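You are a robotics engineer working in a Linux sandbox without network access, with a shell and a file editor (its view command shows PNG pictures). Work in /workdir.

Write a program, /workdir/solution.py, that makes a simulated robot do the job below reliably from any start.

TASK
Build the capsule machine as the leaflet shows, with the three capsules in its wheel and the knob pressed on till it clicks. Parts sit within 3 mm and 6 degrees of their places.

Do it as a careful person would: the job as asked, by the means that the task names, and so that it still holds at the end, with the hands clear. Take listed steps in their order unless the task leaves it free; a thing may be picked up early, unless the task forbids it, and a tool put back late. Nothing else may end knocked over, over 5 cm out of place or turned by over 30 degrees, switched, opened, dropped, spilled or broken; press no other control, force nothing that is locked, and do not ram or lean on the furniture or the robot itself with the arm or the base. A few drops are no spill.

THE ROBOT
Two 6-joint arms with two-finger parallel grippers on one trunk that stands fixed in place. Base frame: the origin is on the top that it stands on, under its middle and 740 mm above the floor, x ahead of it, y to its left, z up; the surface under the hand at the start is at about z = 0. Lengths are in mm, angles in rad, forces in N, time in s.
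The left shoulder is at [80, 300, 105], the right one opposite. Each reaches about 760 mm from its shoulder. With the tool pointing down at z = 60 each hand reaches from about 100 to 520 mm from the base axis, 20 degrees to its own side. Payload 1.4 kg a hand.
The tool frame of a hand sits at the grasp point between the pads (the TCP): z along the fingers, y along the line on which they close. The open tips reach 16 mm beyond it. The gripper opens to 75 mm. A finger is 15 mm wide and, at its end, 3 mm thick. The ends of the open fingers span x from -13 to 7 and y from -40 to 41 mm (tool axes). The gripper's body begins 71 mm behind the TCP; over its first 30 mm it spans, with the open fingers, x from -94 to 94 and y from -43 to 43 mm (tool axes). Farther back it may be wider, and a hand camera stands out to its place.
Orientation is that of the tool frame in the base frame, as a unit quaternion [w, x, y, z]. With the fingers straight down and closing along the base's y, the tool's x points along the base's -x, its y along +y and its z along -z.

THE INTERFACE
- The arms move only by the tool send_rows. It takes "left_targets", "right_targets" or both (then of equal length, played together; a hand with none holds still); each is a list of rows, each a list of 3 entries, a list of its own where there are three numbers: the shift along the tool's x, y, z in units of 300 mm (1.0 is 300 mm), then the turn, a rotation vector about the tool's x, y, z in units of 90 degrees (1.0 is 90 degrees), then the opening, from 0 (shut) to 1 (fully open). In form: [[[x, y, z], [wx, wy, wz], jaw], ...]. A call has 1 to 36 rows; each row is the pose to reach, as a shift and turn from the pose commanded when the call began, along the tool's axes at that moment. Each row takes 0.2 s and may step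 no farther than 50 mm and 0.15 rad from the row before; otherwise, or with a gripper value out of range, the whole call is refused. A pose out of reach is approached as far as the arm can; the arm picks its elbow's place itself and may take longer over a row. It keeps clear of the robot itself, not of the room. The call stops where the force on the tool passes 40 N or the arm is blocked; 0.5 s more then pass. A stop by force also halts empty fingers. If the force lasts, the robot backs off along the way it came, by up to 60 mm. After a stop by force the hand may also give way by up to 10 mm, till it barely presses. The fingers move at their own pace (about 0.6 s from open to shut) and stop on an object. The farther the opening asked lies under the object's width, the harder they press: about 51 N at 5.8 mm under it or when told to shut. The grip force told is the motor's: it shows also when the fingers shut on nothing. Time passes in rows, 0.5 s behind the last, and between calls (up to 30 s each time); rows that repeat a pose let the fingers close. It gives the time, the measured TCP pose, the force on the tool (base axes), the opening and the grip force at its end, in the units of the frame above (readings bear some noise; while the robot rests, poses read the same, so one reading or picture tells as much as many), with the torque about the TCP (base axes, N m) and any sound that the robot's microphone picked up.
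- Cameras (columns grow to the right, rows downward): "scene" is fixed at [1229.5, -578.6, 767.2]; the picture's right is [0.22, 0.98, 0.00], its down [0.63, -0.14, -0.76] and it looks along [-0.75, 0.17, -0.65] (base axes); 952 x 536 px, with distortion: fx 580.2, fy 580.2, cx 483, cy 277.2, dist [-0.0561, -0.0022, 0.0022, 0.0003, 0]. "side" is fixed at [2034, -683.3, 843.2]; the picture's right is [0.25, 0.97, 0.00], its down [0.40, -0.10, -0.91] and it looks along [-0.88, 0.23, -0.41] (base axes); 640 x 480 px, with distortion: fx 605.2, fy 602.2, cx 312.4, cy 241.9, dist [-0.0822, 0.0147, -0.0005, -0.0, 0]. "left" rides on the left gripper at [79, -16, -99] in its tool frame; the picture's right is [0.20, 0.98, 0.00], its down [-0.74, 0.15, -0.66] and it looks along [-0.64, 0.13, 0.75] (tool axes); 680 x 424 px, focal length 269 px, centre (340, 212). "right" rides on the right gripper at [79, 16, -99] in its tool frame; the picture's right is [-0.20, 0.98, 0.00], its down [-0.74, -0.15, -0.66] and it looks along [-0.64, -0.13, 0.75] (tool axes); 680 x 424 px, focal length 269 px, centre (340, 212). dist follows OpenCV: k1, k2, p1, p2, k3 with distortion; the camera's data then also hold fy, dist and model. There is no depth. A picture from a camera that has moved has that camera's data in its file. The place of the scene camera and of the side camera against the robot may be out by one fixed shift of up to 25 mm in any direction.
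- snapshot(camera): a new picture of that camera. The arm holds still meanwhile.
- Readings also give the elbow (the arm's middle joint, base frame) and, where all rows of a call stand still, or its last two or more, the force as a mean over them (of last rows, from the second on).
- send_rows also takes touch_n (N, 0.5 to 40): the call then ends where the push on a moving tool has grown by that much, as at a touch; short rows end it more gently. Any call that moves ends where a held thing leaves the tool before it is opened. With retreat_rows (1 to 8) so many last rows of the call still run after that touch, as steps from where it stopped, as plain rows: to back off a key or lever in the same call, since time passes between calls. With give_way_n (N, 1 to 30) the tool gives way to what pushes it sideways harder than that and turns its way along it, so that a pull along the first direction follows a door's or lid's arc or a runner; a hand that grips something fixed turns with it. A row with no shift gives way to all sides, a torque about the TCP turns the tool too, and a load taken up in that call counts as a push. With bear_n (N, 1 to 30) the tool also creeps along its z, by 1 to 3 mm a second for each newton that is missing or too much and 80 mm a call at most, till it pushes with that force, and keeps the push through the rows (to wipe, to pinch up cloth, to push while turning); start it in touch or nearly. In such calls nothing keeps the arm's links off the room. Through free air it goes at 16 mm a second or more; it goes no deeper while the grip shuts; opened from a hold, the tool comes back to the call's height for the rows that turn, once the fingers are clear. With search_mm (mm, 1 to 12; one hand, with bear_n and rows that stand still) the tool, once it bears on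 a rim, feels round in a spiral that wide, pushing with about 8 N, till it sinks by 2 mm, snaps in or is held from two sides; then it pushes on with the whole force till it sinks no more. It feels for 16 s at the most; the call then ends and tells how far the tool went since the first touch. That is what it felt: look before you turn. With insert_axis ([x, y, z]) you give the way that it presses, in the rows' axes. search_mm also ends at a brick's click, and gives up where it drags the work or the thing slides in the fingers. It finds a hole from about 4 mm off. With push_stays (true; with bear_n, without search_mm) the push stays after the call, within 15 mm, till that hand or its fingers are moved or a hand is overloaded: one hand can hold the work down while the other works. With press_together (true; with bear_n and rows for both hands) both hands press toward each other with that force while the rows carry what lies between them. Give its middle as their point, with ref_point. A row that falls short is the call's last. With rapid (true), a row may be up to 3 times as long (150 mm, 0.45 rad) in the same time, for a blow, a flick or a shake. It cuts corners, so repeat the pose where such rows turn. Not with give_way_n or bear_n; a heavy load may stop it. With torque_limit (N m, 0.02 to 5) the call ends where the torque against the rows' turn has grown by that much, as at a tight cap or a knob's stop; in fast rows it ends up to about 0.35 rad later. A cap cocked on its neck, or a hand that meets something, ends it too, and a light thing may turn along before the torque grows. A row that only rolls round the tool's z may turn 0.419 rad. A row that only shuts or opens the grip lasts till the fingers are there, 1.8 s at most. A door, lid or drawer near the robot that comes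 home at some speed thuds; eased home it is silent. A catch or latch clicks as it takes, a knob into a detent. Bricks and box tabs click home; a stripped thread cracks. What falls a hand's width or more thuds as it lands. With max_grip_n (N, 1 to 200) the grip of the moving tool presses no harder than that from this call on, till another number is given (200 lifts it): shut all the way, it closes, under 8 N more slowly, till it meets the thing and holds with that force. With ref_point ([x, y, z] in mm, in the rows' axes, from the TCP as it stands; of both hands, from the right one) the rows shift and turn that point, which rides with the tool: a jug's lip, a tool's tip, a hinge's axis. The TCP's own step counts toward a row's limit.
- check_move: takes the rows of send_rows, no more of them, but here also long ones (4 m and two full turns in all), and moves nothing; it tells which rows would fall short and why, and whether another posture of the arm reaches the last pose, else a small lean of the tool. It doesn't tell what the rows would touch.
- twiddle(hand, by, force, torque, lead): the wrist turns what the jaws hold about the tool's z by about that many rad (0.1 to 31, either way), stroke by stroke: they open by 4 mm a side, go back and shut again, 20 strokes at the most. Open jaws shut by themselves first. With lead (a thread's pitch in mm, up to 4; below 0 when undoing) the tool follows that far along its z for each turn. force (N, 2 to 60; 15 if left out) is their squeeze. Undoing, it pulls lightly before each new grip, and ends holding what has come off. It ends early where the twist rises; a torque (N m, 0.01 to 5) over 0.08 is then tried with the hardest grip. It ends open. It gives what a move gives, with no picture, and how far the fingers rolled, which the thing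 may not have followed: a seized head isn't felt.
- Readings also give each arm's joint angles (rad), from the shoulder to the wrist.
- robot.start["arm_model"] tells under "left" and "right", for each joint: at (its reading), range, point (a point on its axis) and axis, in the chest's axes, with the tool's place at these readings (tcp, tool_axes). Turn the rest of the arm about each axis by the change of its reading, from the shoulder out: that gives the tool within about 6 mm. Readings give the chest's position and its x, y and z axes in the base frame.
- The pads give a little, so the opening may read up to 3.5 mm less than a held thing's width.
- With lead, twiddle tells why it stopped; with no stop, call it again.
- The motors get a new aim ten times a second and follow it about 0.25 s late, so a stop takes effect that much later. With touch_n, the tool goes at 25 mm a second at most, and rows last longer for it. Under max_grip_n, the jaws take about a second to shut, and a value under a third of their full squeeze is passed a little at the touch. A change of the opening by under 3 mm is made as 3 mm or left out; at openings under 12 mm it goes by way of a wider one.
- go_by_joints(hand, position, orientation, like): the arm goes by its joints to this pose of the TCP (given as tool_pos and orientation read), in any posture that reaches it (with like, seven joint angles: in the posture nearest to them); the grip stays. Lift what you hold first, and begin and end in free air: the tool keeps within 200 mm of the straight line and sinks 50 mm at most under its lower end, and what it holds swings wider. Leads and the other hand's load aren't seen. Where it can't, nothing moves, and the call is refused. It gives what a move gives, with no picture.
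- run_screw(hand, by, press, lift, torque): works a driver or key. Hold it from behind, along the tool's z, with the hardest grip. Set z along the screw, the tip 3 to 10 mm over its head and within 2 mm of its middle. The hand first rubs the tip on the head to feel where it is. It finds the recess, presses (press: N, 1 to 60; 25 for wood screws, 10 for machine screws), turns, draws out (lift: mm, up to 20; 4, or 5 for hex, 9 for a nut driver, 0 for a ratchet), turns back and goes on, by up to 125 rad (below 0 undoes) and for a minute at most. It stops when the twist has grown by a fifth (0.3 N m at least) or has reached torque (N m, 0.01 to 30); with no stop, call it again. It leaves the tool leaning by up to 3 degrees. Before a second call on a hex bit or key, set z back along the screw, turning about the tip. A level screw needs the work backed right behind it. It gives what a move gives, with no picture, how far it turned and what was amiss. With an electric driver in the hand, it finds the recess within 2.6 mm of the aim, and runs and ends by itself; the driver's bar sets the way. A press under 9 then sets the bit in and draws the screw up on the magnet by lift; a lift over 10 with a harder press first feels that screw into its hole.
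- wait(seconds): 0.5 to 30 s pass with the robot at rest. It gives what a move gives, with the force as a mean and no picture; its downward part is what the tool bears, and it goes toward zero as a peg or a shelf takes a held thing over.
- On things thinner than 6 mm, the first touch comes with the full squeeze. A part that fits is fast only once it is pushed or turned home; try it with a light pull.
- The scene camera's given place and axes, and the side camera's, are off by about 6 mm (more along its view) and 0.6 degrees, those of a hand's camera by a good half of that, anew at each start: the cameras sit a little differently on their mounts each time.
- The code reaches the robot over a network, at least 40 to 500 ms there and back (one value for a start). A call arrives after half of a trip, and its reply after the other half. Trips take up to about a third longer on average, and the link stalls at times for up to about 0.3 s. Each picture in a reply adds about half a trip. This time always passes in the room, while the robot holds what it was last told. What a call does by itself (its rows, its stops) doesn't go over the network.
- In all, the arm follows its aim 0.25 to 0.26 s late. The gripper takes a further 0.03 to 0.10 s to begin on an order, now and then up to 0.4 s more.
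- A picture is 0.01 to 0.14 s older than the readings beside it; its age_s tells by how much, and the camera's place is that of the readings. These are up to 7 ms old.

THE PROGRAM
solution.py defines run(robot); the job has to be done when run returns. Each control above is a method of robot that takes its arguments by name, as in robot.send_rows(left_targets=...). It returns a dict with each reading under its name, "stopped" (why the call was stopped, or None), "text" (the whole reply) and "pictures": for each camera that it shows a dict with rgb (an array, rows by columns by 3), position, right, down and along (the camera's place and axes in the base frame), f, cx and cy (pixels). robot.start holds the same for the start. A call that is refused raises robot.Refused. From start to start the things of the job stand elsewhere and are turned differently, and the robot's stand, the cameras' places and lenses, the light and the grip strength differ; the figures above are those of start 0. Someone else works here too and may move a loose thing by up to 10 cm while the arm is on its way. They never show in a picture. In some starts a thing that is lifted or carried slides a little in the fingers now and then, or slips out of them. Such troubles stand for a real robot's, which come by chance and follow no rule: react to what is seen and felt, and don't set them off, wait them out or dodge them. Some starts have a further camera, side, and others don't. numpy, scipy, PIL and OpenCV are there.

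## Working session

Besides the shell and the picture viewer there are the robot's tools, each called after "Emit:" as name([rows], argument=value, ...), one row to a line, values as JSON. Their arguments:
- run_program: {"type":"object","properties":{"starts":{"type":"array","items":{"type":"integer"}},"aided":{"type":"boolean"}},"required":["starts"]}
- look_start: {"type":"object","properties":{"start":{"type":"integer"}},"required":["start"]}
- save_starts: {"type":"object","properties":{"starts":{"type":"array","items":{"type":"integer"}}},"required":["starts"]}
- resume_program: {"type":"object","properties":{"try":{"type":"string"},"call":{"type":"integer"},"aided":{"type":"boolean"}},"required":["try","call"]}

Start 0 reads:
clock: 0.0
left_tool_pos: [396.8, 294.5, 106.7]
left_orientation: [-0.007, -0.002, 1.0, -0.006]
left_ft_force: [0.6, -0.2, -0.8]
left_wrist_torque: [0.01, -0.07, 0.03]
left_opening: 75.0
left_finger_force: 0.1
left_joint angles: [0.009, 0.436, 0.0, 1.365, 1.353, 1.557, 0.012]
left_elbow: [192.0, 299.0, 344.0]
right_tool_pos: [85.4, -551.5, 132.1]
right_orientation: [0.011, 0.01, 1.0, -0.012]
right_ft_force: [-0.1, -0.6, 0.4]
right_wrist_torque: [0.01, 0.01, 0.01]
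right_opening: 75.0
right_finger_force: 0.0
right_joint angles: [-1.312, -0.066, 0.0, 1.857, 1.321, 1.555, -1.292]
right_elbow: [61.1, -303.0, 368.0]
chest position: [-0.0, 0.0, 104.9]
chest axes: [[1.0, 0.0, 0.0], [0.0, 1.0, 0.0], [0.0, 0.0, 1.0]]
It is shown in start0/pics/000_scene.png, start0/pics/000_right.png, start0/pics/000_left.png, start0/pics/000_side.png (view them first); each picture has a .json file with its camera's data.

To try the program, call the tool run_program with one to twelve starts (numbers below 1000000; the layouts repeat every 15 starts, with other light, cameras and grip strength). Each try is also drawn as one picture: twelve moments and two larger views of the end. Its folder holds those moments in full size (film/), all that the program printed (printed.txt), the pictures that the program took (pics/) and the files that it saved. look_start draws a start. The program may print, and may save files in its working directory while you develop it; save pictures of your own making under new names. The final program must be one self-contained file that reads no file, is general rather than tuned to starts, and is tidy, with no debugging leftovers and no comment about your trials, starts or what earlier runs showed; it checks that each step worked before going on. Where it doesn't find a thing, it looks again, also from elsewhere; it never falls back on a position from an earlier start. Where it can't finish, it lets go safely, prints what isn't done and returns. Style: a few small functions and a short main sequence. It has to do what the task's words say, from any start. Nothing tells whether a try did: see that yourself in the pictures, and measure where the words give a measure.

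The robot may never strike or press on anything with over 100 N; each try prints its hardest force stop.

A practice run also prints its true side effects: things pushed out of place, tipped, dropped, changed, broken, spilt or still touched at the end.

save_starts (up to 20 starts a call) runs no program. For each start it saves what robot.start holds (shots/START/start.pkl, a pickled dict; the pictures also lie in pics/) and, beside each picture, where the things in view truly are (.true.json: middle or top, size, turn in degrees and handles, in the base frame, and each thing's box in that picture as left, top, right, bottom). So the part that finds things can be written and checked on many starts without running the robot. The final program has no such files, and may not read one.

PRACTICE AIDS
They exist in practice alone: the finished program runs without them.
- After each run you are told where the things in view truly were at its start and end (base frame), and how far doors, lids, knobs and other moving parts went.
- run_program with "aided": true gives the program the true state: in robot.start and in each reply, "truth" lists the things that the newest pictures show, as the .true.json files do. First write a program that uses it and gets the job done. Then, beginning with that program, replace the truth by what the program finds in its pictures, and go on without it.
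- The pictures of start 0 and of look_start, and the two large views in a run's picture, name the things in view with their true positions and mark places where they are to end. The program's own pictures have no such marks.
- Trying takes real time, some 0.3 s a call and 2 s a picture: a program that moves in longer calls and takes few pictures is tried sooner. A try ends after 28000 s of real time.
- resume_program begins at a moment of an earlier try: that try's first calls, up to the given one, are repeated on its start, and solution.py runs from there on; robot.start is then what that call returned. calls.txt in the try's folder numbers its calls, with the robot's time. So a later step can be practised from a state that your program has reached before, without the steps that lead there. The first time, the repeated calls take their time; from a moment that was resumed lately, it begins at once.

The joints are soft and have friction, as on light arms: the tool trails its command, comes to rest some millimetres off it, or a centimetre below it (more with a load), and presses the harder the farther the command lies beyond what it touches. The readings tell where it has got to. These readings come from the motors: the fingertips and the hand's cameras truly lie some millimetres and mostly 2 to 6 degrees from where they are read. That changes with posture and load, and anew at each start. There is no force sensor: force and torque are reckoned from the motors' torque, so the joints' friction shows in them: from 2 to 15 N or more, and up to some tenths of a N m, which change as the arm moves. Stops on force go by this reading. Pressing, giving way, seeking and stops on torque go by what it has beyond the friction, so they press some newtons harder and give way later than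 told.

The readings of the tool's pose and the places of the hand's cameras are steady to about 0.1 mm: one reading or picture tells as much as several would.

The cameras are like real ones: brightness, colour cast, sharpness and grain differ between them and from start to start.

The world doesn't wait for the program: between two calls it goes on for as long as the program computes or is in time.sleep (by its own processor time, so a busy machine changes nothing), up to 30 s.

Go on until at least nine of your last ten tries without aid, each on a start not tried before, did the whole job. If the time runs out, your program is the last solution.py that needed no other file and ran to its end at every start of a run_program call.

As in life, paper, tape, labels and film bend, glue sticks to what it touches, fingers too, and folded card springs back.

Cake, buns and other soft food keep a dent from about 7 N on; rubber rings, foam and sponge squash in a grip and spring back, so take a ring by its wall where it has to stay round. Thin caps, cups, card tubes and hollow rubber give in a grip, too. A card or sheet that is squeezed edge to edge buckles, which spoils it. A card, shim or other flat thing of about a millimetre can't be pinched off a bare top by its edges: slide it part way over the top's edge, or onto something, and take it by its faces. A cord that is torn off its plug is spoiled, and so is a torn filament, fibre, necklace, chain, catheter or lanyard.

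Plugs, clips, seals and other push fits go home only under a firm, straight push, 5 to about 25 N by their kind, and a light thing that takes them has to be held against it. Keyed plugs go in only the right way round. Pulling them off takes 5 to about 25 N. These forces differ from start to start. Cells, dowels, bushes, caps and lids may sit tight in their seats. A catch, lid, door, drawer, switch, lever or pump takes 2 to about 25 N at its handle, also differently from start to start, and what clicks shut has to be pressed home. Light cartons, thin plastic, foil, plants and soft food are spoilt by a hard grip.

```bash
cd /workdir; ls -laR . | head -50; cat start0/pics/*.json; nproc; python3 -V; python3 -c "import cv2, scipy, numpy; print(cv2.__version__, scipy.__version__, numpy.__version__)"
```

```text
.:
total 16
drwxr-xr-x  4 agent agent 4096 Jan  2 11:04 .
drwxr-xr-x 22 root  root  4096 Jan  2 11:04 ..
drwxr-xr-x  2 agent agent 4096 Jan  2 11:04 pics
drwxr-xr-x  3 agent agent 4096 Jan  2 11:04 start0

./pics:
total 8
drwxr-xr-x 2 agent agent 4096 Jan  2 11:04 .
drwxr-xr-x 4 agent agent 4096 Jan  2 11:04 ..

./start0:
total 12
drwxr-xr-x 3 agent agent 4096 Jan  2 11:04 .
drwxr-xr-x 4 agent agent 4096 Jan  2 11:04 ..
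drwxr-xr-x 2 agent agent 4096 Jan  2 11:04 pics

./start0/pics:
total 2028
drwxr-xr-x 2 agent agent   4096 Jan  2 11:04 .
drwxr-xr-x 3 agent agent   4096 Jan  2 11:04 ..
-rw-r--r-- 1 agent agent    196 Jan  1  1970 000_left.json
-rw-r--r-- 1 agent agent 392347 Jan  1  1970 000_left.png
-rw-r--r-- 1 agent agent    196 Jan  1  1970 000_right.json
-rw-r--r-- 1 agent agent 416351 Jan  1  1970 000_right.png
-rw-r--r-- 1 agent agent    274 Jan  1  1970 000_scene.json
-rw-r--r-- 1 agent agent 788381 Jan  1  1970 000_scene.png
-rw-r--r-- 1 agent agent    269 Jan  1  1970 000_side.json
-rw-r--r-- 1 agent agent 448519 Jan  1  1970 000_side.png
{"position": [319.8, 279.5, 206.4], "right": [-0.2081, 0.9781, -0.0117], "down": [0.7461, 0.1663, 0.6446], "along": [0.6325, 0.1254, -0.7644], "f": 268.9, "cx": 340.0, "cy": 212.0, "age_s": 0.035}{"position": [3.8, -532.8, 229.0], "right": [0.2221, 0.9749, -0.0201], "down": [0.7203, -0.1502, 0.6772], "along": [0.6571, -0.1648, -0.7356], "f": 268.9, "cx": 340.0, "cy": 212.0, "age_s": 0.053}{"position": [1229.5, -578.6, 767.2], "right": [0.2201, 0.9755, 0.0], "down": [0.6293, -0.142, -0.7641], "along": [-0.7454, 0.1682, -0.6451], "f": 580.2, "cx": 483.0, "cy": 277.2, "fy": 580.2, "dist": [-0.0561, -0.0022, 0.0022, 0.0003, 0], "model": "radial", "age_s": 0.042}{"position": [2034.0, -683.3, 843.2], "right": [0.252, 0.9677, 0.0], "down": [0.3957, -0.103, -0.9126], "along": [-0.8831, 0.23, -0.4088], "f": 605.2, "cx": 312.4, "cy": 241.9, "fy": 602.2, "dist": [-0.0822, 0.0147, -0.0005, -0.0, 0], "model": "radial", "age_s": 0.028}2
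Python 3.13.15
4.12.0 1.16.1 2.3.5
```

View /workdir/start0/pics/000_scene.png

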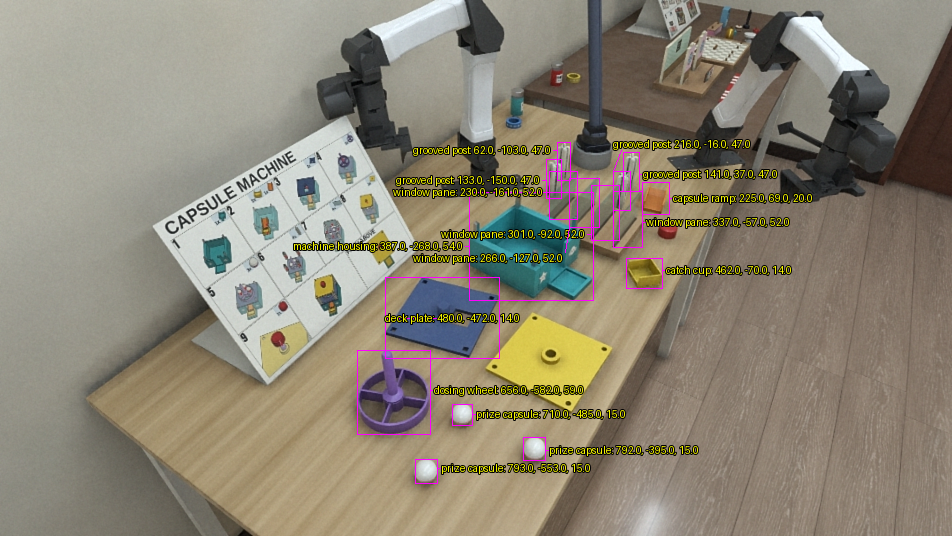

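View /workdir/start0/pics/000_left.png

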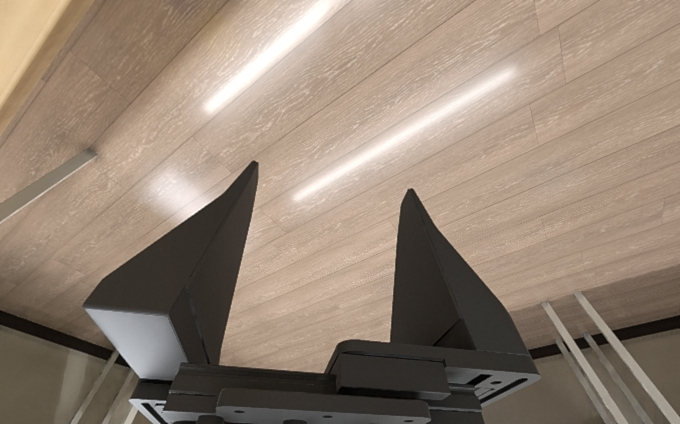

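View /workdir/start0/pics/000_right.png

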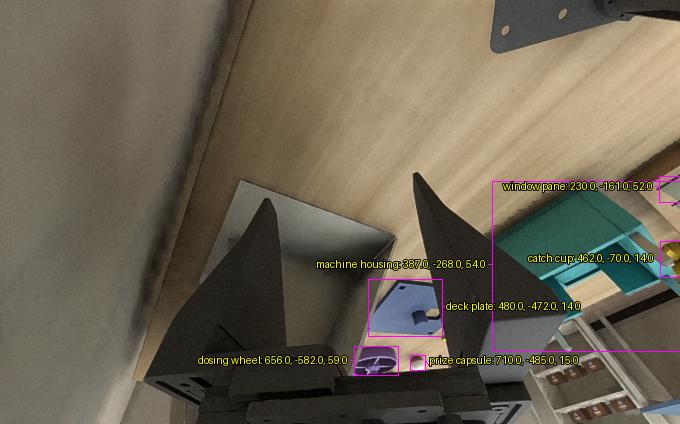

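View /workdir/start0/pics/000_side.png

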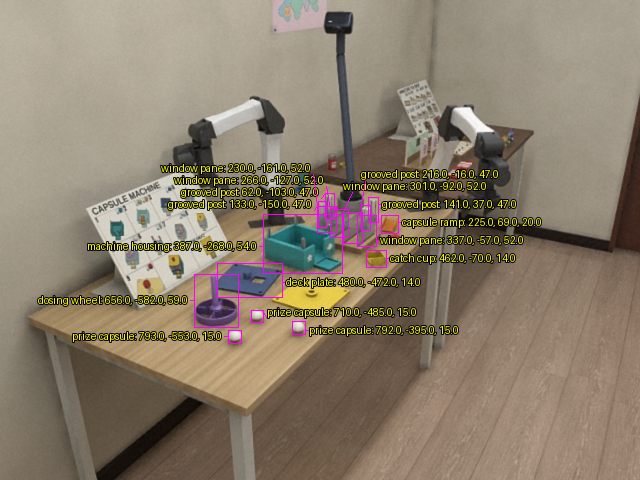

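Emit:
save_starts(starts=[0,1,2,3,4,5,6,7,8,9,10,11,12,13,14])

```text
shots/0: start.pkl, pics/000_scene.true.json, pics/000_right.true.json, pics/000_left.true.json, pics/000_side.true.json
shots/1: start.pkl, pics/000_scene.true.json, pics/000_right.true.json, pics/000_left.true.json, pics/000_side.true.json
shots/2: start.pkl, pics/000_scene.true.json, pics/000_right.true.json, pics/000_left.true.json, pics/000_side.true.json
start 3: the simulator could not run this start; take another
shots/4: start.pkl, pics/000_scene.true.json, pics/000_right.true.json, pics/000_left.true.json, pics/000_side.true.json
shots/5: start.pkl, pics/000_scene.true.json, pics/000_right.true.json, pics/000_left.true.json, pics/000_side.true.json
shots/6: start.pkl, pics/000_scene.true.json, pics/000_right.true.json, pics/000_left.true.json, pics/000_side.true.json
shots/7: start.pkl, pics/000_scene.true.json, pics/000_right.true.json, pics/000_left.true.json, pics/000_side.true.json
shots/8: start.pkl, pics/000_scene.true.json, pics/000_right.true.json, pics/000_left.true.json, pics/000_side.true.json
shots/9: start.pkl, pics/000_scene.true.json, pics/000_right.true.json, pics/000_left.true.json, pics/000_side.true.json
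shots/10: start.pkl, pics/000_scene.true.json, pics/000_right.true.json, pics/000_left.true.json, pics/000_side.true.json
shots/11: start.pkl, pics/000_scene.true.json, pics/000_right.true.json, pics/000_left.true.json, pics/000_side.true.json
shots/12: start.pkl, pics/000_scene.true.json, pics/000_right.true.json, pics/000_left.true.json, pics/000_side.true.json
shots/13: start.pkl, pics/000_scene.true.json, pics/000_right.true.json, pics/000_left.true.json, pics/000_side.true.json
shots/14: start.pkl, pics/000_scene.true.json, pics/000_right.true.json, pics/000_left.true.json, pics/000_side.true.json
```

```bash
cd /workdir; ls shots/0 shots/0/pics; cat shots/0/pics/000_scene.true.json; echo; python3 -c "
import pickle
d=pickle.load(open('shots/0/start.pkl','rb'))
for k,v in d.items():
    if k=='pictures':
        for c,p in v.items(): print(c,{kk:(vv if kk!='rgb' else vv.shape) for kk,vv in p.items()})
    else: print(k,':',v)
"
```

```text
shots/0:
pics
start.pkl

shots/0/pics:
000_left.json
000_left.png
000_left.true.json
000_right.json
000_right.png
000_right.true.json
000_scene.json
000_scene.png
000_scene.true.json
000_side.json
000_side.png
000_side.true.json
{"time_s": 0.0, "things": [{"name": "machine housing", "centre": [387.0, -268.0, 54.0], "size": [158.0, 218.0, 108.0], "yaw": 128.0, "tilt": 0, "foot_top_z": [0.0, 108.0], "box": [469, 192, 593, 300]}, {"name": "capsule ramp", "centre": [225.0, 69.0, 20.0], "size": [44.0, 68.0, 40.0], "yaw": 54.0, "tilt": 0, "foot_top_z": [0.0, 40.0], "box": [642, 182, 669, 214]}, {"name": "catch cup", "centre": [462.0, -70.0, 14.0], "size": [54.0, 48.0, 28.0], "yaw": 179.0, "tilt": 0, "foot_top_z": [0.0, 28.0], "box": [626, 258, 662, 288]}, {"name": "deck plate", "centre": [480.0, -472.0, 14.0], "size": [158.0, 158.0, 28.0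], "yaw": 147.0, "tilt": 0, "foot_top_z": [0.0, 28.0], "box": [385, 277, 499, 358]}, {"name": "dosing wheel", "centre": [656.0, -582.0, 59.0], "size": [111.0, 111.0, 118.0], "yaw": -69.0, "tilt": 0, "foot_top_z": [0.0, 118.0], "box": [357, 350, 430, 434]}, {"name": "prize capsule", "centre": [792.0, -395.0, 15.0], "size": [32.0, 32.0, 30.0], "yaw": -92.0, "tilt": 0, "foot_top_z": [0.0, 31.0], "box": [523, 437, 545, 460]}, {"name": "prize capsule", "centre": [710.0, -485.0, 15.0], "size": [32.0, 32.0, 30.0], "yaw": -36.0, "tilt": 0, "foot_top_z": [0.0, 31.0], "box": [452, 404, 472, 425]}, {"name": "prize capsule", "centre": [793.0, -553.0, 15.0], "size": [32.0, 32.0, 30.0], "yaw": 169.0, "tilt": 0, "foot_top_z": [0.0, 31.0], "box": [415, 459, 437, 483]}, {"name": "grooved post", "centre": [133.0, -150.0, 47.0], "size": [22.0, 22.0, 94.0], "yaw": 100.0, "tilt": 0, "foot_top_z": [0.0, 94.0], "box": [546, 159, 561, 198]}, {"name": "window pane", "centre": [337.0, -57.0, 52.0], "size": [122.0, 4.0, 83.0], "yaw": 134.0, "tilt": 0, "foot_top_z": [10.0, 93.0], "box": [613, 191, 642, 247]}, {"name": "grooved post", "centre": [141.0, 37.0, 47.0], "size": [22.0, 22.0, 94.0], "yaw": 122.0, "tilt": 0, "foot_top_z": [0.0, 94.0], "box": [623, 152, 639, 191]}, {"name": "window pane", "centre": [301.0, -92.0, 52.0], "size": [122.0, 4.0, 83.0], "yaw": 134.0, "tilt": 0, "foot_top_z": [10.0, 93.0], "box": [591, 185, 619, 240]}, {"name": "grooved post", "centre": [62.0, -103.0, 47.0], "size": [22.0, 22.0, 94.0], "yaw": 127.0, "tilt": 0, "foot_top_z": [0.0, 94.0], "box": [557, 142, 570, 180]}, {"name": "window pane", "centre": [266.0, -127.0, 52.0], "size": [122.0, 4.0, 83.0], "yaw": 134.0, "tilt": 0, "foot_top_z": [10.0, 93.0], "box": [569, 178, 599, 227]}, {"name": "grooved post", "centre":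 [216.0, -16.0, 47.0], "size": [22.0, 22.0, 94.0], "yaw": 140.0, "tilt": 0, "foot_top_z": [0.0, 94.0], "box": [613, 171, 630, 210]}, {"name": "window pane", "centre": [230.0, -161.0, 52.0], "size": [122.0, 4.0, 83.0], "yaw": 134.0, "tilt": 0, "foot_top_z": [10.0, 93.0], "box": [549, 171, 577, 219]}]}
stopped : None
text : clock: 0.0
left_tool_pos: [396.8, 294.5, 106.7]
left_orientation: [-0.007, -0.002, 1.0, -0.006]
left_ft_force: [0.6, -0.2, -0.8]
left_wrist_torque: [0.01, -0.07, 0.03]
left_opening: 75.0
left_finger_force: 0.1
left_joint angles: [0.009, 0.436, 0.0, 1.365, 1.353, 1.557, 0.012]
left_elbow: [192.0, 299.0, 344.0]
right_tool_pos: [85.4, -551.5, 132.1]
right_orientation: [0.011, 0.01, 1.0, -0.012]
right_ft_force: [-0.1, -0.6, 0.4]
right_wrist_torque: [0.01, 0.01, 0.01]
right_opening: 75.0
right_finger_force: 0.0
right_joint angles: [-1.312, -0.066, 0.0, 1.857, 1.321, 1.555, -1.292]
right_elbow: [61.1, -303.0, 368.0]
chest position: [-0.0, 0.0, 104.9]
chest axes: [[1.0, 0.0, 0.0], [0.0, 1.0, 0.0], [0.0, 0.0, 1.0]]
clock : 0.0
left_tool_pos : [396.8, 294.5, 106.7]
left_orientation : [-0.007, -0.002, 1.0, -0.006]
left_ft_force : [0.6, -0.2, -0.8]
left_wrist_torque : [0.01, -0.07, 0.03]
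left_opening : 75.0
left_finger_force : 0.1
left_joint angles : [0.009, 0.436, 0.0, 1.365, 1.353, 1.557, 0.012]
left_elbow : [192.0, 299.0, 344.0]
right_tool_pos : [85.4, -551.5, 132.1]
right_orientation : [0.011, 0.01, 1.0, -0.012]
right_ft_force : [-0.1, -0.6, 0.4]
right_wrist_torque : [0.01, 0.01, 0.01]
right_opening : 75.0
right_finger_force : 0.0
right_joint angles : [-1.312, -0.066, 0.0, 1.857, 1.321, 1.555, -1.292]
right_elbow : [61.1, -303.0, 368.0]
chest position : [-0.0, 0.0, 104.9]
chest axes : [[1.0, 0.0, 0.0], [0.0, 1.0, 0.0], [0.0, 0.0, 1.0]]
scene {'position': array([1229.5, -578.6,  767.2]), 'right': array([0.2201, 0.9755, 0.    ]), 'down': array([ 0.6293, -0.142 , -0.7641]), 'along': array([-0.7454,  0.1682, -0.6451]), 'f': 580.2, 'cx': 483.0, 'cy': 277.2, 'fy': 580.2, 'dist': array([-0.0561, -0.0022,  0.0022,  0.0003,  0.    ]), 'model': 'radial', 'age_s': 0.042, 'rgb': (536, 952, 3)}
right {'position': array([   3.8, -532.8,  229. ]), 'right': array([ 0.2221,  0.9749, -0.0201]), 'down': array([ 0.7203, -0.1502,  0.6772]), 'along': array([ 0.6571, -0.1648, -0.7356]), 'f': 268.9, 'cx': 340.0, 'cy': 212.0, 'age_s': 0.053, 'rgb': (424, 680, 3)}
left {'position': array([319.8, 279.5, 206.4]), 'right': array([-0.2081,  0.9781, -0.0117]), 'down': array([0.7461, 0.1663, 0.6446]), 'along': array([ 0.6325,  0.1254, -0.7644]), 'f': 268.9, 'cx': 340.0, 'cy': 212.0, 'age_s': 0.035, 'rgb': (424, 680, 3)}
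side {'position': array([2034. , -683.3,  843.2]), 'right': array([0.252 , 0.9677, 0.    ]), 'down': array([ 0.3957, -0.103 , -0.9126]), 'along': array([-0.8831,  0.23  , -0.4088]), 'f': 605.2, 'cx': 312.4, 'cy': 241.9, 'fy': 602.2, 'dist': array([-0.0822,  0.0147, -0.0005, -0.    ,  0.    ]), 'model': 'radial', 'age_s': 0.028, 'rgb': (480, 640, 3)}
arm_model : {'left': {'at': [0.00785, 0.4372, 0.0, 1.36537, 1.35246, 1.55771, 0.01204], 'range': [[-2.58309, 3.01942], [-1.53589, 2.05949], [0.0, 0.0], [0.03491, 3.05433], [-1.53589, 1.53589], [0.03491, 3.10669], [-2.05949, 2.05949]], 'point': [[60.0, 300.0, -40.9], [80.0, 299.8, 0.0], [80.0, 299.8, 0.0], [191.8, 298.9, 239.2], [444.0, 296.9, 241.3], [482.5, 296.6, 166.8], [442.5, 296.5, 132.1]], 'axis': [[0.0, 0.0, -1.0], [0.0079, 1.0, 0.0], [0.0, 0.0, 0.0], [0.0079, 1.0, 0.0], [0.0079, 1.0, 0.0], [0.9999, -0.0079, -0.0135], [0.0136, 0.013, 0.9998]], 'slides': [False, False, False, False, False, False, False], 'tcp': [396.7, 294.6, 1.7], 'tool_axes': [[-0.9999, -0.0041, 0.0137], [-0.0043, 0.9999, -0.013], [-0.0136, -0.013, -0.9998]]}, 'right': {'at': [-1.31231, -0.06597, 0.0, 1.85755, 1.32104, 1.55579, -1.29189], 'range': [[-2.58309, 3.01942], [-1.53589, 2.05949], [0.0, 0.0], [0.03491, 3.05433], [-1.53589, 1.53589], [0.03491, 3.10669], [-2.05949, 2.05949]], 'point': [[60.0, -300.0, -40.9], [65.1, -319.3, 0.0], [65.1, -319.3, 0.0], [60.7, -302.5, 263.4], [125.2, -546.3, 268.3], [135.8, -586.6, 195.5], [126.5, -549.3, 159.1]], 'axis': [[0.0, 0.0, 1.0], [0.9668, 0.2556, 0.0], [0.0, 0.0, 0.0], [0.9668, 0.2556, 0.0], [0.9668, 0.2556, 0.0], [-0.2555, 0.9664, -0.0289], [0.0218, -0.0241, -0.9995]], 'slides': [False, False, False, False, False, False, False], 'tcp': [85.3, -551.5, 27.2], 'tool_axes': [[-0.9996, 0.02, -0.0223], [0.0205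, 0.9995, -0.0236], [0.0218, -0.0241, -0.9995]]}}
```

Emit:
look_start(start=1)

```text
clock: 0.0
left_tool_pos: [397.3, 293.9, 117.1]
left_orientation: [-0.007, -0.003, 1.0, -0.006]
left_ft_force: [0.6, -0.2, -0.1]
left_wrist_torque: [-0.01, 0.03, -0.06]
left_opening: 75.0
left_finger_force: 0.0
left_joint angles: [0.01, 0.442, 0.0, 1.318, 1.396, 1.559, 0.016]
left_elbow: [193.1, 299.0, 344.1]
right_tool_pos: [397.8, -294.1, 123.4]
right_orientation: [-0.009, 0.002, 1.0, 0.006]
right_ft_force: [0.4, -0.1, -0.4]
right_wrist_torque: [0.01, -0.05, 0.03]
right_opening: 75.0
right_finger_force: 0.1
right_joint angles: [0.009, 0.447, 0.0, 1.285, 1.426, 1.559, 0.014]
right_elbow: [194.0, -298.8, 343.1]
chest position: [-0.0, -0.0, 105.0]
chest axes: [[1.0, 0.0, 0.0], [0.0, 1.0, 0.0], [0.0, 0.0, 1.0]]
pictures: runs/002_start1/pics/000_scene.png, runs/002_start1/pics/000_right.png, runs/002_start1/pics/000_left.png, runs/002_start1/pics/000_side.png
```

View /workdir/runs/002_start1/pics/000_scene.png

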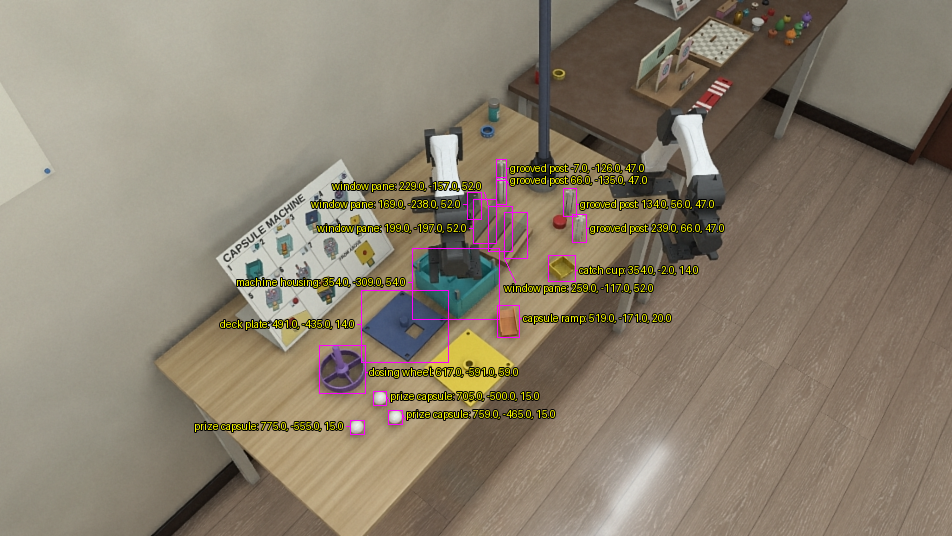

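```bash
cd /workdir; mkdir -p tmp; python3 -c "
import pickle,cv2,numpy as np
ims=[]
for s in [0,1,2,4,5,6,7,8,9,10,11,12,13,14]:
    d=pickle.load(open(f'shots/{s}/start.pkl','rb'))
    p=d['pictures']['scene']
    print(s,list(d['pictures']),p['rgb'].shape,p['position'],p['along'],p['f'],d['left_tool_pos'],d['right_tool_pos'])
    im=cv2.cvtColor(p['rgb'],cv2.COLOR_RGB2BGR).copy()
    cv2.putText(im,str(s),(10,30),0,1,(0,0,255),2)
    ims.append(cv2.resize(im,(952,536)))
for i in range(0,14,4):
    g=ims[i:i+4]
    while len(g)<4: g.append(g[0]*0)
    cv2.imwrite(f'tmp/m{i//4}.png',np.vstack([np.hstack(g[:2]),np.hstack(g[2:])]))
"
```

```text
0 ['scene', 'right', 'left', 'side'] (536, 952, 3) [1229.5 -578.6  767.2] [-0.7454  0.1682 -0.6451] 580.2 [396.8, 294.5, 106.7] [85.4, -551.5, 132.1]
1 ['scene', 'right', 'left', 'side'] (536, 952, 3) [1542.3 -337.3 1528.1] [-0.6174  0.0602 -0.7843] 707.6 [397.3, 293.9, 117.1] [397.8, -294.1, 123.4]
2 ['scene', 'right', 'left', 'side'] (536, 952, 3) [1478.  -329.6 1114.5] [-0.7165  0.0155 -0.6974] 707.6 [398.0, 294.1, 127.1] [397.5, -294.7, 120.4]
4 ['scene', 'right', 'left', 'side'] (536, 952, 3) [1423.3 -366.4 1082.5] [-0.7174  0.0436 -0.6953] 707.6 [397.2, 294.6, 116.9] [397.9, -293.9, 123.5]
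5 ['scene', 'right', 'left', 'side'] (536, 952, 3) [1471.4 -425.8 1072.5] [-0.7385  0.0712 -0.6705] 707.6 [397.6, 294.2, 117.2] [398.2, -293.7, 123.7]
6 ['scene', 'right', 'left', 'side'] (536, 952, 3) [1544.6 -489.9  963. ] [-0.7985  0.1222 -0.5894] 707.6 [398.3, 294.5, 111.2] [397.5, -293.9, 122.3]
7 ['scene', 'right', 'left', 'side'] (536, 952, 3) [1274.4 -357.3  731.9] [-0.7803  0.1194 -0.6139] 611.9 [397.7, 293.8, 117.2] [398.2, -294.4, 124.0]
8 ['scene', 'right', 'left', 'side'] (536, 952, 3) [1224.  -259.  1236.5] [-0.6067  0.0226 -0.7946] 707.6 [397.1, 294.6, 116.0] [397.8, -294.3, 121.7]
9 ['scene', 'right', 'left', 'side'] (536, 952, 3) [1175.2 -369.3  846. ] [-0.7154  0.0344 -0.6979] 589.3 [396.8, 294.7, 116.5] [398.1, -294.5, 123.4]
10 ['scene', 'right', 'left', 'side'] (536, 952, 3) [1250.5 -444.9 1207.6] [-0.5977  0.1258 -0.7918] 688.4 [396.8, 294.1, 113.7] [398.1, -294.4, 121.6]
11 ['scene', 'right', 'left', 'side'] (536, 952, 3) [1645.3 -543.1 1393.7] [-0.684   0.1227 -0.7191] 707.6 [397.9, 293.9, 128.7] [397.6, -294.6, 122.2]
12 ['scene', 'right', 'left', 'side'] (536, 952, 3) [1816.1 -271.5 1228.6] [-0.7922 -0.0109 -0.6102] 707.6 [397.8, 295.1, 104.6] [398.3, -293.9, 123.0]
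13 ['scene', 'right', 'left', 'side'] (536, 952, 3) [1114.4 -607.7  864.2] [-0.6324  0.2505 -0.733 ] 532.1 [397.2, 294.4, 115.8] [88.8, -543.4, 123.2]
14 ['scene', 'right', 'left', 'side'] (536, 952, 3) [1626.9 -311.5  903.9] [-0.8319 -0.0011 -0.555 ] 707.6 [397.3, 294.3, 124.6] [397.3, -294.6, 117.9]
```

View /workdir/tmp/m0.png

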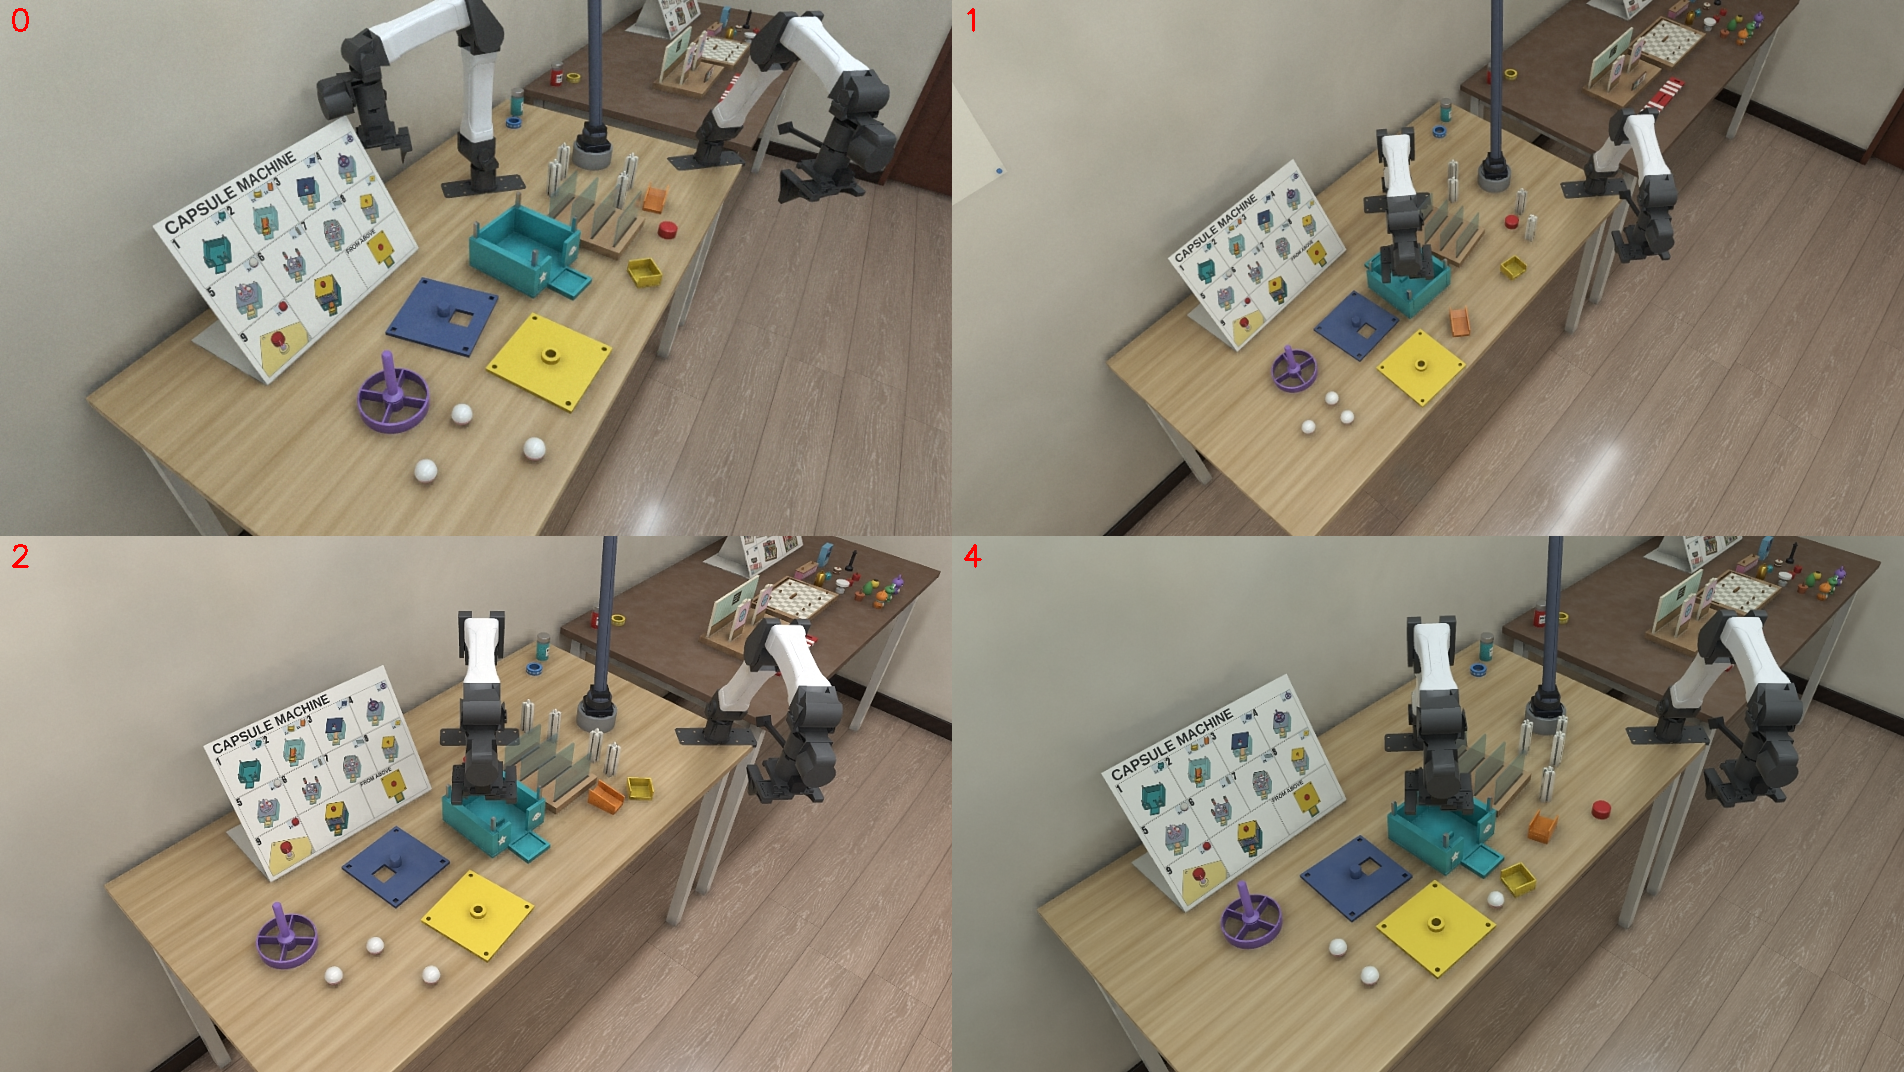

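View /workdir/tmp/m1.png

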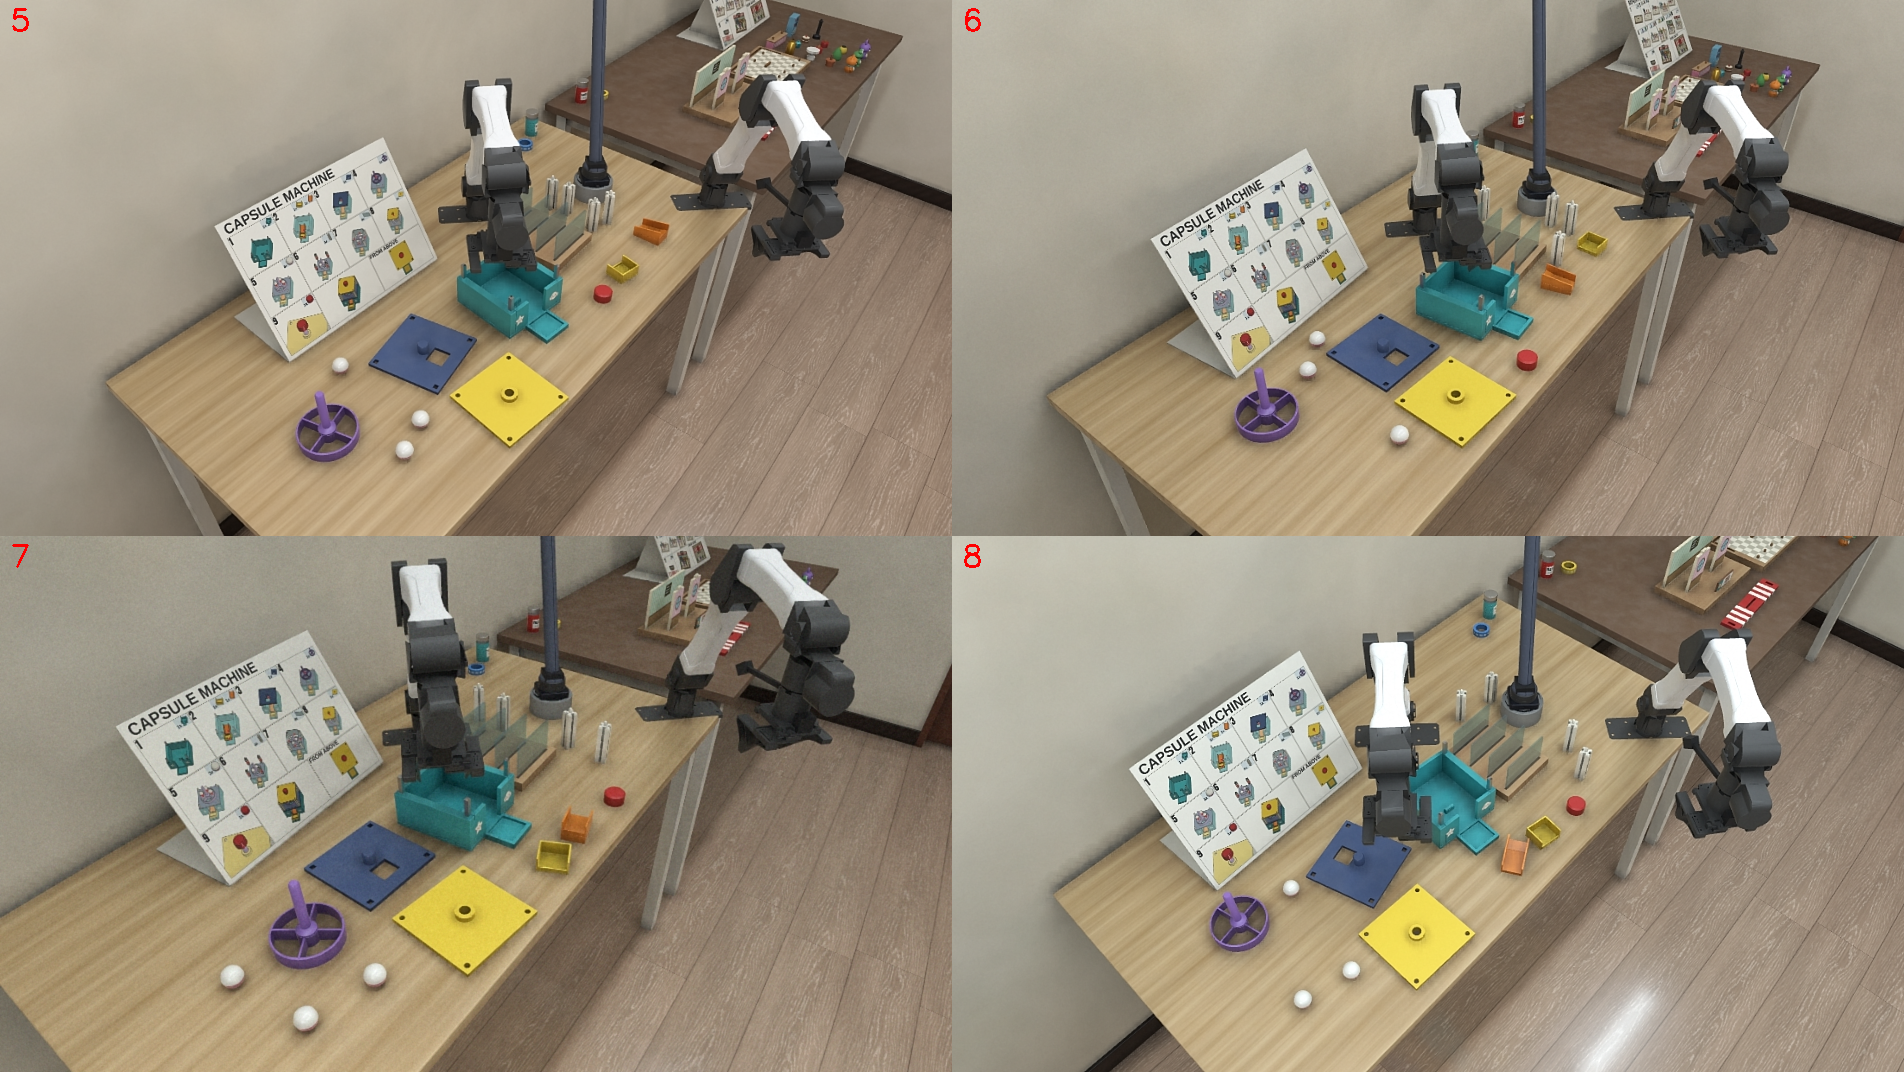

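View /workdir/tmp/m2.png

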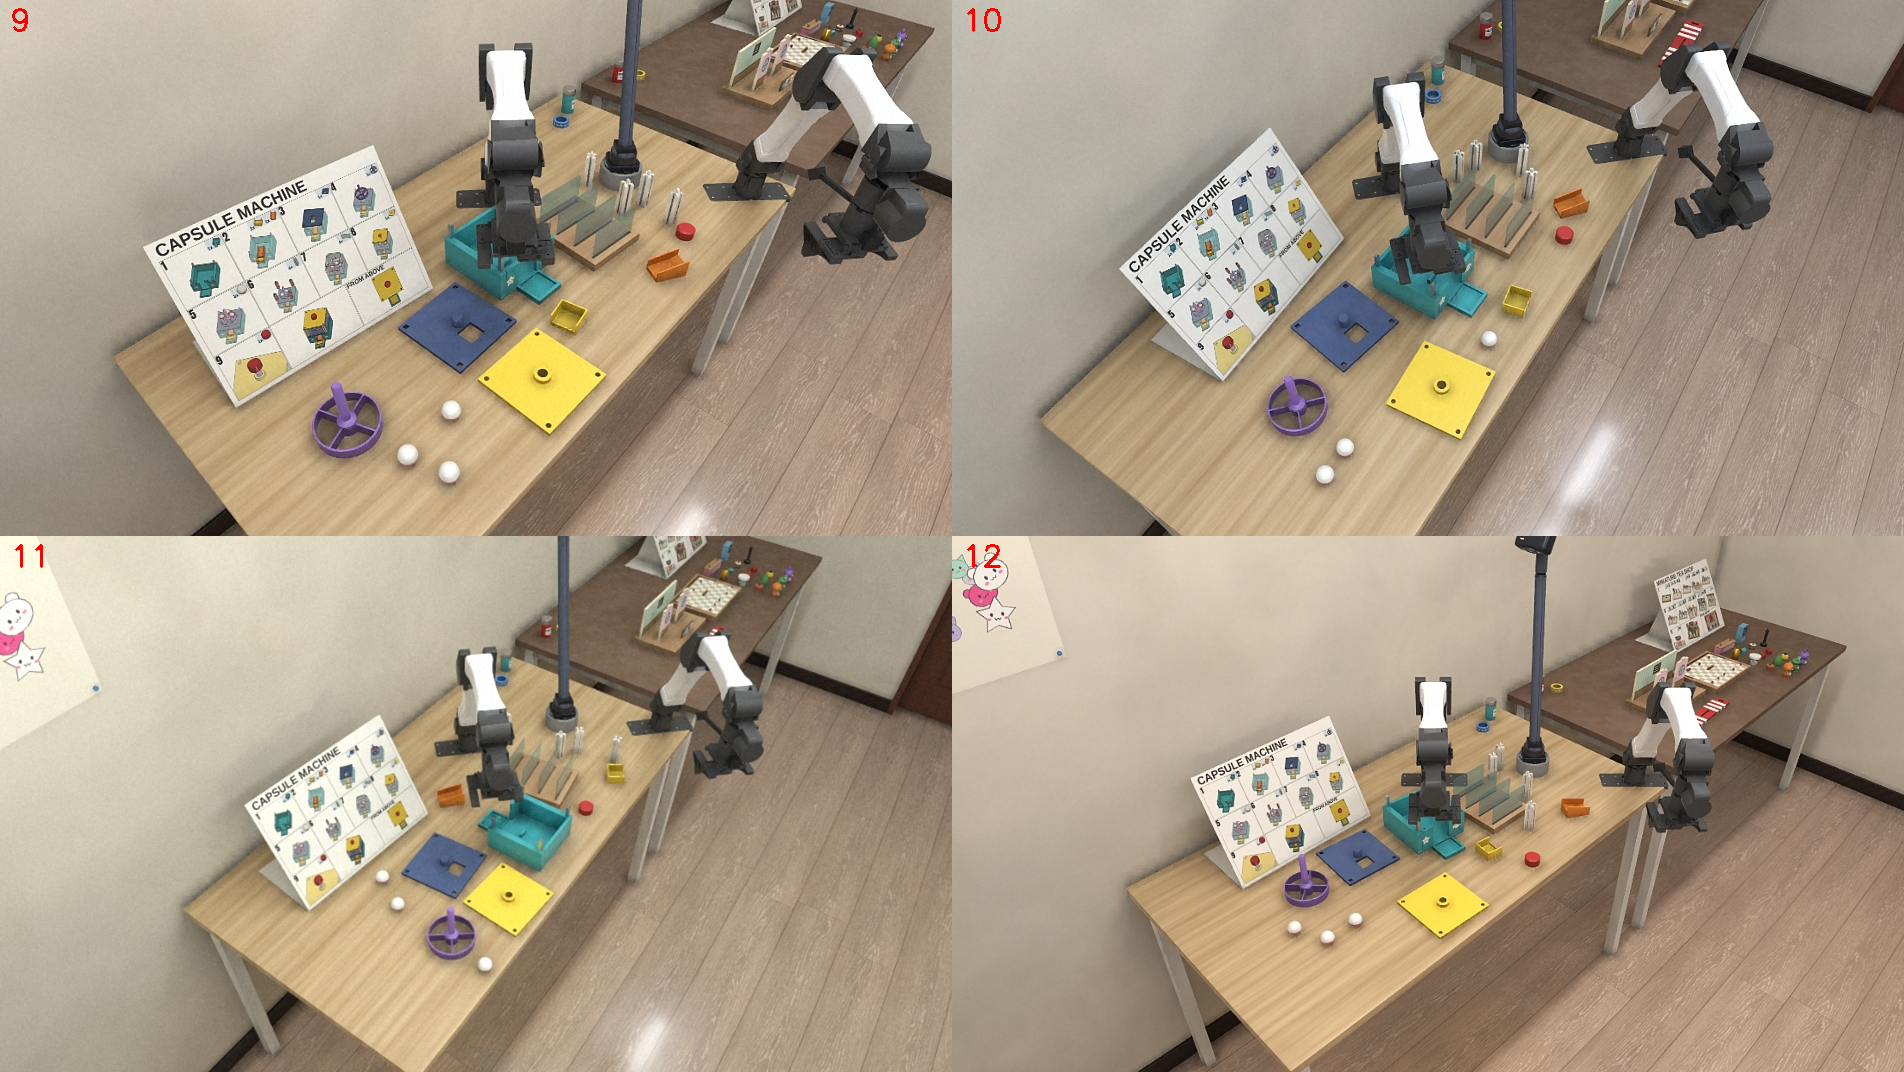

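```bash
cd /workdir; python3 -c "
import json,glob
for s in [0,1,2,4,5,6,7,8,9,10,11,12,13,14]:
    T={}
    for f in glob.glob(f'shots/{s}/pics/*.true.json'):
        for t in json.load(open(f))['things']:
            T[(t['name'],tuple(t['centre']))]=t
    print(s,' '.join('%s(%d,%d,%d)'%(k[0].split()[-1][:4],k[1][0],k[1][1],t['yaw']) for k,t in sorted(T.items())))
print({t['name']:t['size'] for t in T.values()})
"
python3 -c "
import pickle,cv2,numpy as np
d=pickle.load(open('shots/9/start.pkl','rb'))
im=cv2.cvtColor(d['pictures']['scene']['rgb'],cv2.COLOR_RGB2BGR)
M=cv2.getPerspectiveTransform(np.float32([[143,246],[374,145],[433,291],[236,406]]),np.float32([[0,0],[1200,0],[1200,900],[0,900]]))
cv2.imwrite('tmp/leaf.png',cv2.warpPerspective(im,M,(1200,900),flags=cv2.INTER_CUBIC))
"
```

```text
0 ramp(225,69,54) cup(462,-70,179) plat(480,-472,147) whee(656,-582,-69) post(62,-103,127) post(133,-150,100) post(141,37,122) post(216,-16,140) hous(387,-268,128) caps(710,-485,-36) caps(792,-395,-92) caps(793,-553,169) pane(230,-161,134) pane(266,-127,134) pane(301,-92,134) pane(337,-57,134)
1 ramp(519,-171,91) cup(354,-2,-57) plat(491,-435,137) whee(617,-591,167) post(-7,-126,132) post(66,-135,117) post(134,56,135) post(239,66,145) hous(354,-309,-48) caps(705,-500,-63) caps(759,-465,114) caps(775,-555,-97) pane(169,-238,144) pane(199,-197,144) pane(229,-157,144) pane(259,-117,144)
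2 ramp(307,-19,142) cup(273,64,-92) plat(492,-480,49) whee(685,-668,43) post(33,-181,124) post(74,-118,147) post(151,-27,127) post(203,6,119) hous(386,-255,133) caps(700,-503,178) caps(764,-571,-140) caps(764,-398,-149) pane(173,-202,135) pane(209,-166,135) pane(244,-131,135) pane(279,-95,135)
4 ramp(377,-68,-118) cup(522,-142,-155) plat(488,-458,-138) whee(593,-649,-160) post(96,19,166) post(110,-68,153) post(157,0,152) post(278,-46,95) hous(405,-261,136) caps(569,-191,-135) caps(664,-486,-143) caps(725,-429,-152) pane(173,-246,143) pane(204,-206,143) pane(234,-166,143) pane(264,-127,143)
5 ramp(188,103,-45) cup(318,1,124) plat(517,-451,147) whee(701,-627,106) post(51,-117,119) post(79,-81,136) post(124,11,167) post(149,-33,96) hous(410,-244,129) caps(549,-613,-13) caps(690,-461,32) caps(754,-491,-168) pane(134,-215,137) pane(169,-179,137) pane(203,-142,137) pane(237,-106,137)
6 ramp(340,-41,151) cup(207,82,-138) plat(502,-441,133) whee(648,-659,-91) post(35,-149,141) post(90,13,133) post(135,46,120) post(261,-22,143) hous(408,-230,140) caps(463,-568,-141) caps(549,-587,-113) caps(729,-432,101) pane(156,-207,140) pane(188,-169,140) pane(221,-130,140) pane(253,-92,140)
7 ramp(446,-63,-118) cup(524,-126,-110) plat(472,-432,134) whee(623,-526,-54) post(18,-174,176) post(74,-128,139) post(167,-3,108) post(233,51,147) hous(383,-247,141) caps(688,-625,-54) caps(717,-428,116) caps(772,-519,11) pane(151,-214,139) pane(184,-176,139) pane(216,-139,139) pane(249,-101,139)
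8 ramp(424,-63,73) cup(367,3,-55) plat(418,-381,-29) whee(553,-608,102) post(-46,-71,141) post(12,-147,172) post(119,96,163) post(204,111,146) hous(304,-184,130) caps(480,-514,-63) caps(660,-389,-113) caps(713,-475,-101) pane(103,-130,136) pane(138,-94,136) pane(173,-58,136) pane(207,-22,136)
9 ramp(329,29,14) cup(455,-191,-124) plat(456,-400,137) whee(666,-578,111) post(17,-81,162) post(99,34,136) post(130,-20,104) post(170,80,129) hous(308,-291,133) caps(650,-411,9) caps(727,-478,-17) caps(758,-414,-176) pane(148,-169,130) pane(186,-137,130) pane(224,-105,130) pane(263,-73,130)
10 ramp(227,90,6) cup(467,-111,-34) plat(444,-470,126) whee(614,-581,-132) post(51,-98,127) post(77,-147,147) post(87,10,160) post(170,4,121) hous(380,-266,136) caps(545,-192,-142) caps(715,-504,-163) caps(759,-545,-54) pane(177,-163,136) pane(212,-127,136) pane(247,-91,136) pane(282,-55,136)
11 ramp(279,-384,3) cup(265,90,-14) plat(506,-433,141) whee(729,-448,39) post(33,-183,120) post(137,13,172) post(147,-46,125) post(194,109,140) hous(439,-226,-44) caps(529,-591,-89) caps(617,-561,172) caps(816,-386,8) pane(206,-192,144) pane(235,-151,144) pane(265,-111,144) pane(294,-70,144)
12 ramp(220,100,-164) cup(398,-154,37) plat(417,-496,130) whee(546,-610,43) post(2,-102,104) post(55,-127,106) post(152,-33,151) post(293,-37,150) hous(323,-308,129) caps(656,-478,-143) caps(684,-616,-137) caps(713,-536,-133) pane(153,-200,135) pane(189,-165,135) pane(225,-130,135) pane(260,-95,135)
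13 ramp(202,-410,-134) cup(315,8,139) plat(485,-446,133) whee(564,-587,47) post(59,-81,143) post(87,21,165) post(166,-4,126) post(230,60,104) hous(419,-234,125) caps(673,-470,158) caps(779,-565,96) caps(811,-473,124) pane(154,-190,137) pane(188,-154,137) pane(223,-118,137) pane(257,-81,137)
14 ramp(446,-74,106) cup(317,84,144) plat(489,-456,136) whee(644,-656,168) post(60,-170,130) post(65,-103,157) post(162,-7,142) post(203,12,140) hous(375,-269,146) caps(522,-604,159) caps(594,-536,-166) caps(729,-578,-93) pane(170,-171,127) pane(210,-141,127) pane(250,-111,127) pane(290,-81,127)
{'machine housing': [158.0, 218.0, 108.0], 'capsule ramp': [44.0, 68.0, 40.0], 'catch cup': [54.0, 48.0, 28.0], 'deck plate': [158.0, 158.0, 28.0], 'dosing wheel': [111.0, 111.0, 118.0], 'prize capsule': [32.0, 32.0, 30.0], 'grooved post': [22.0, 22.0, 94.0], 'window pane': [122.0, 4.0, 83.0]}
```

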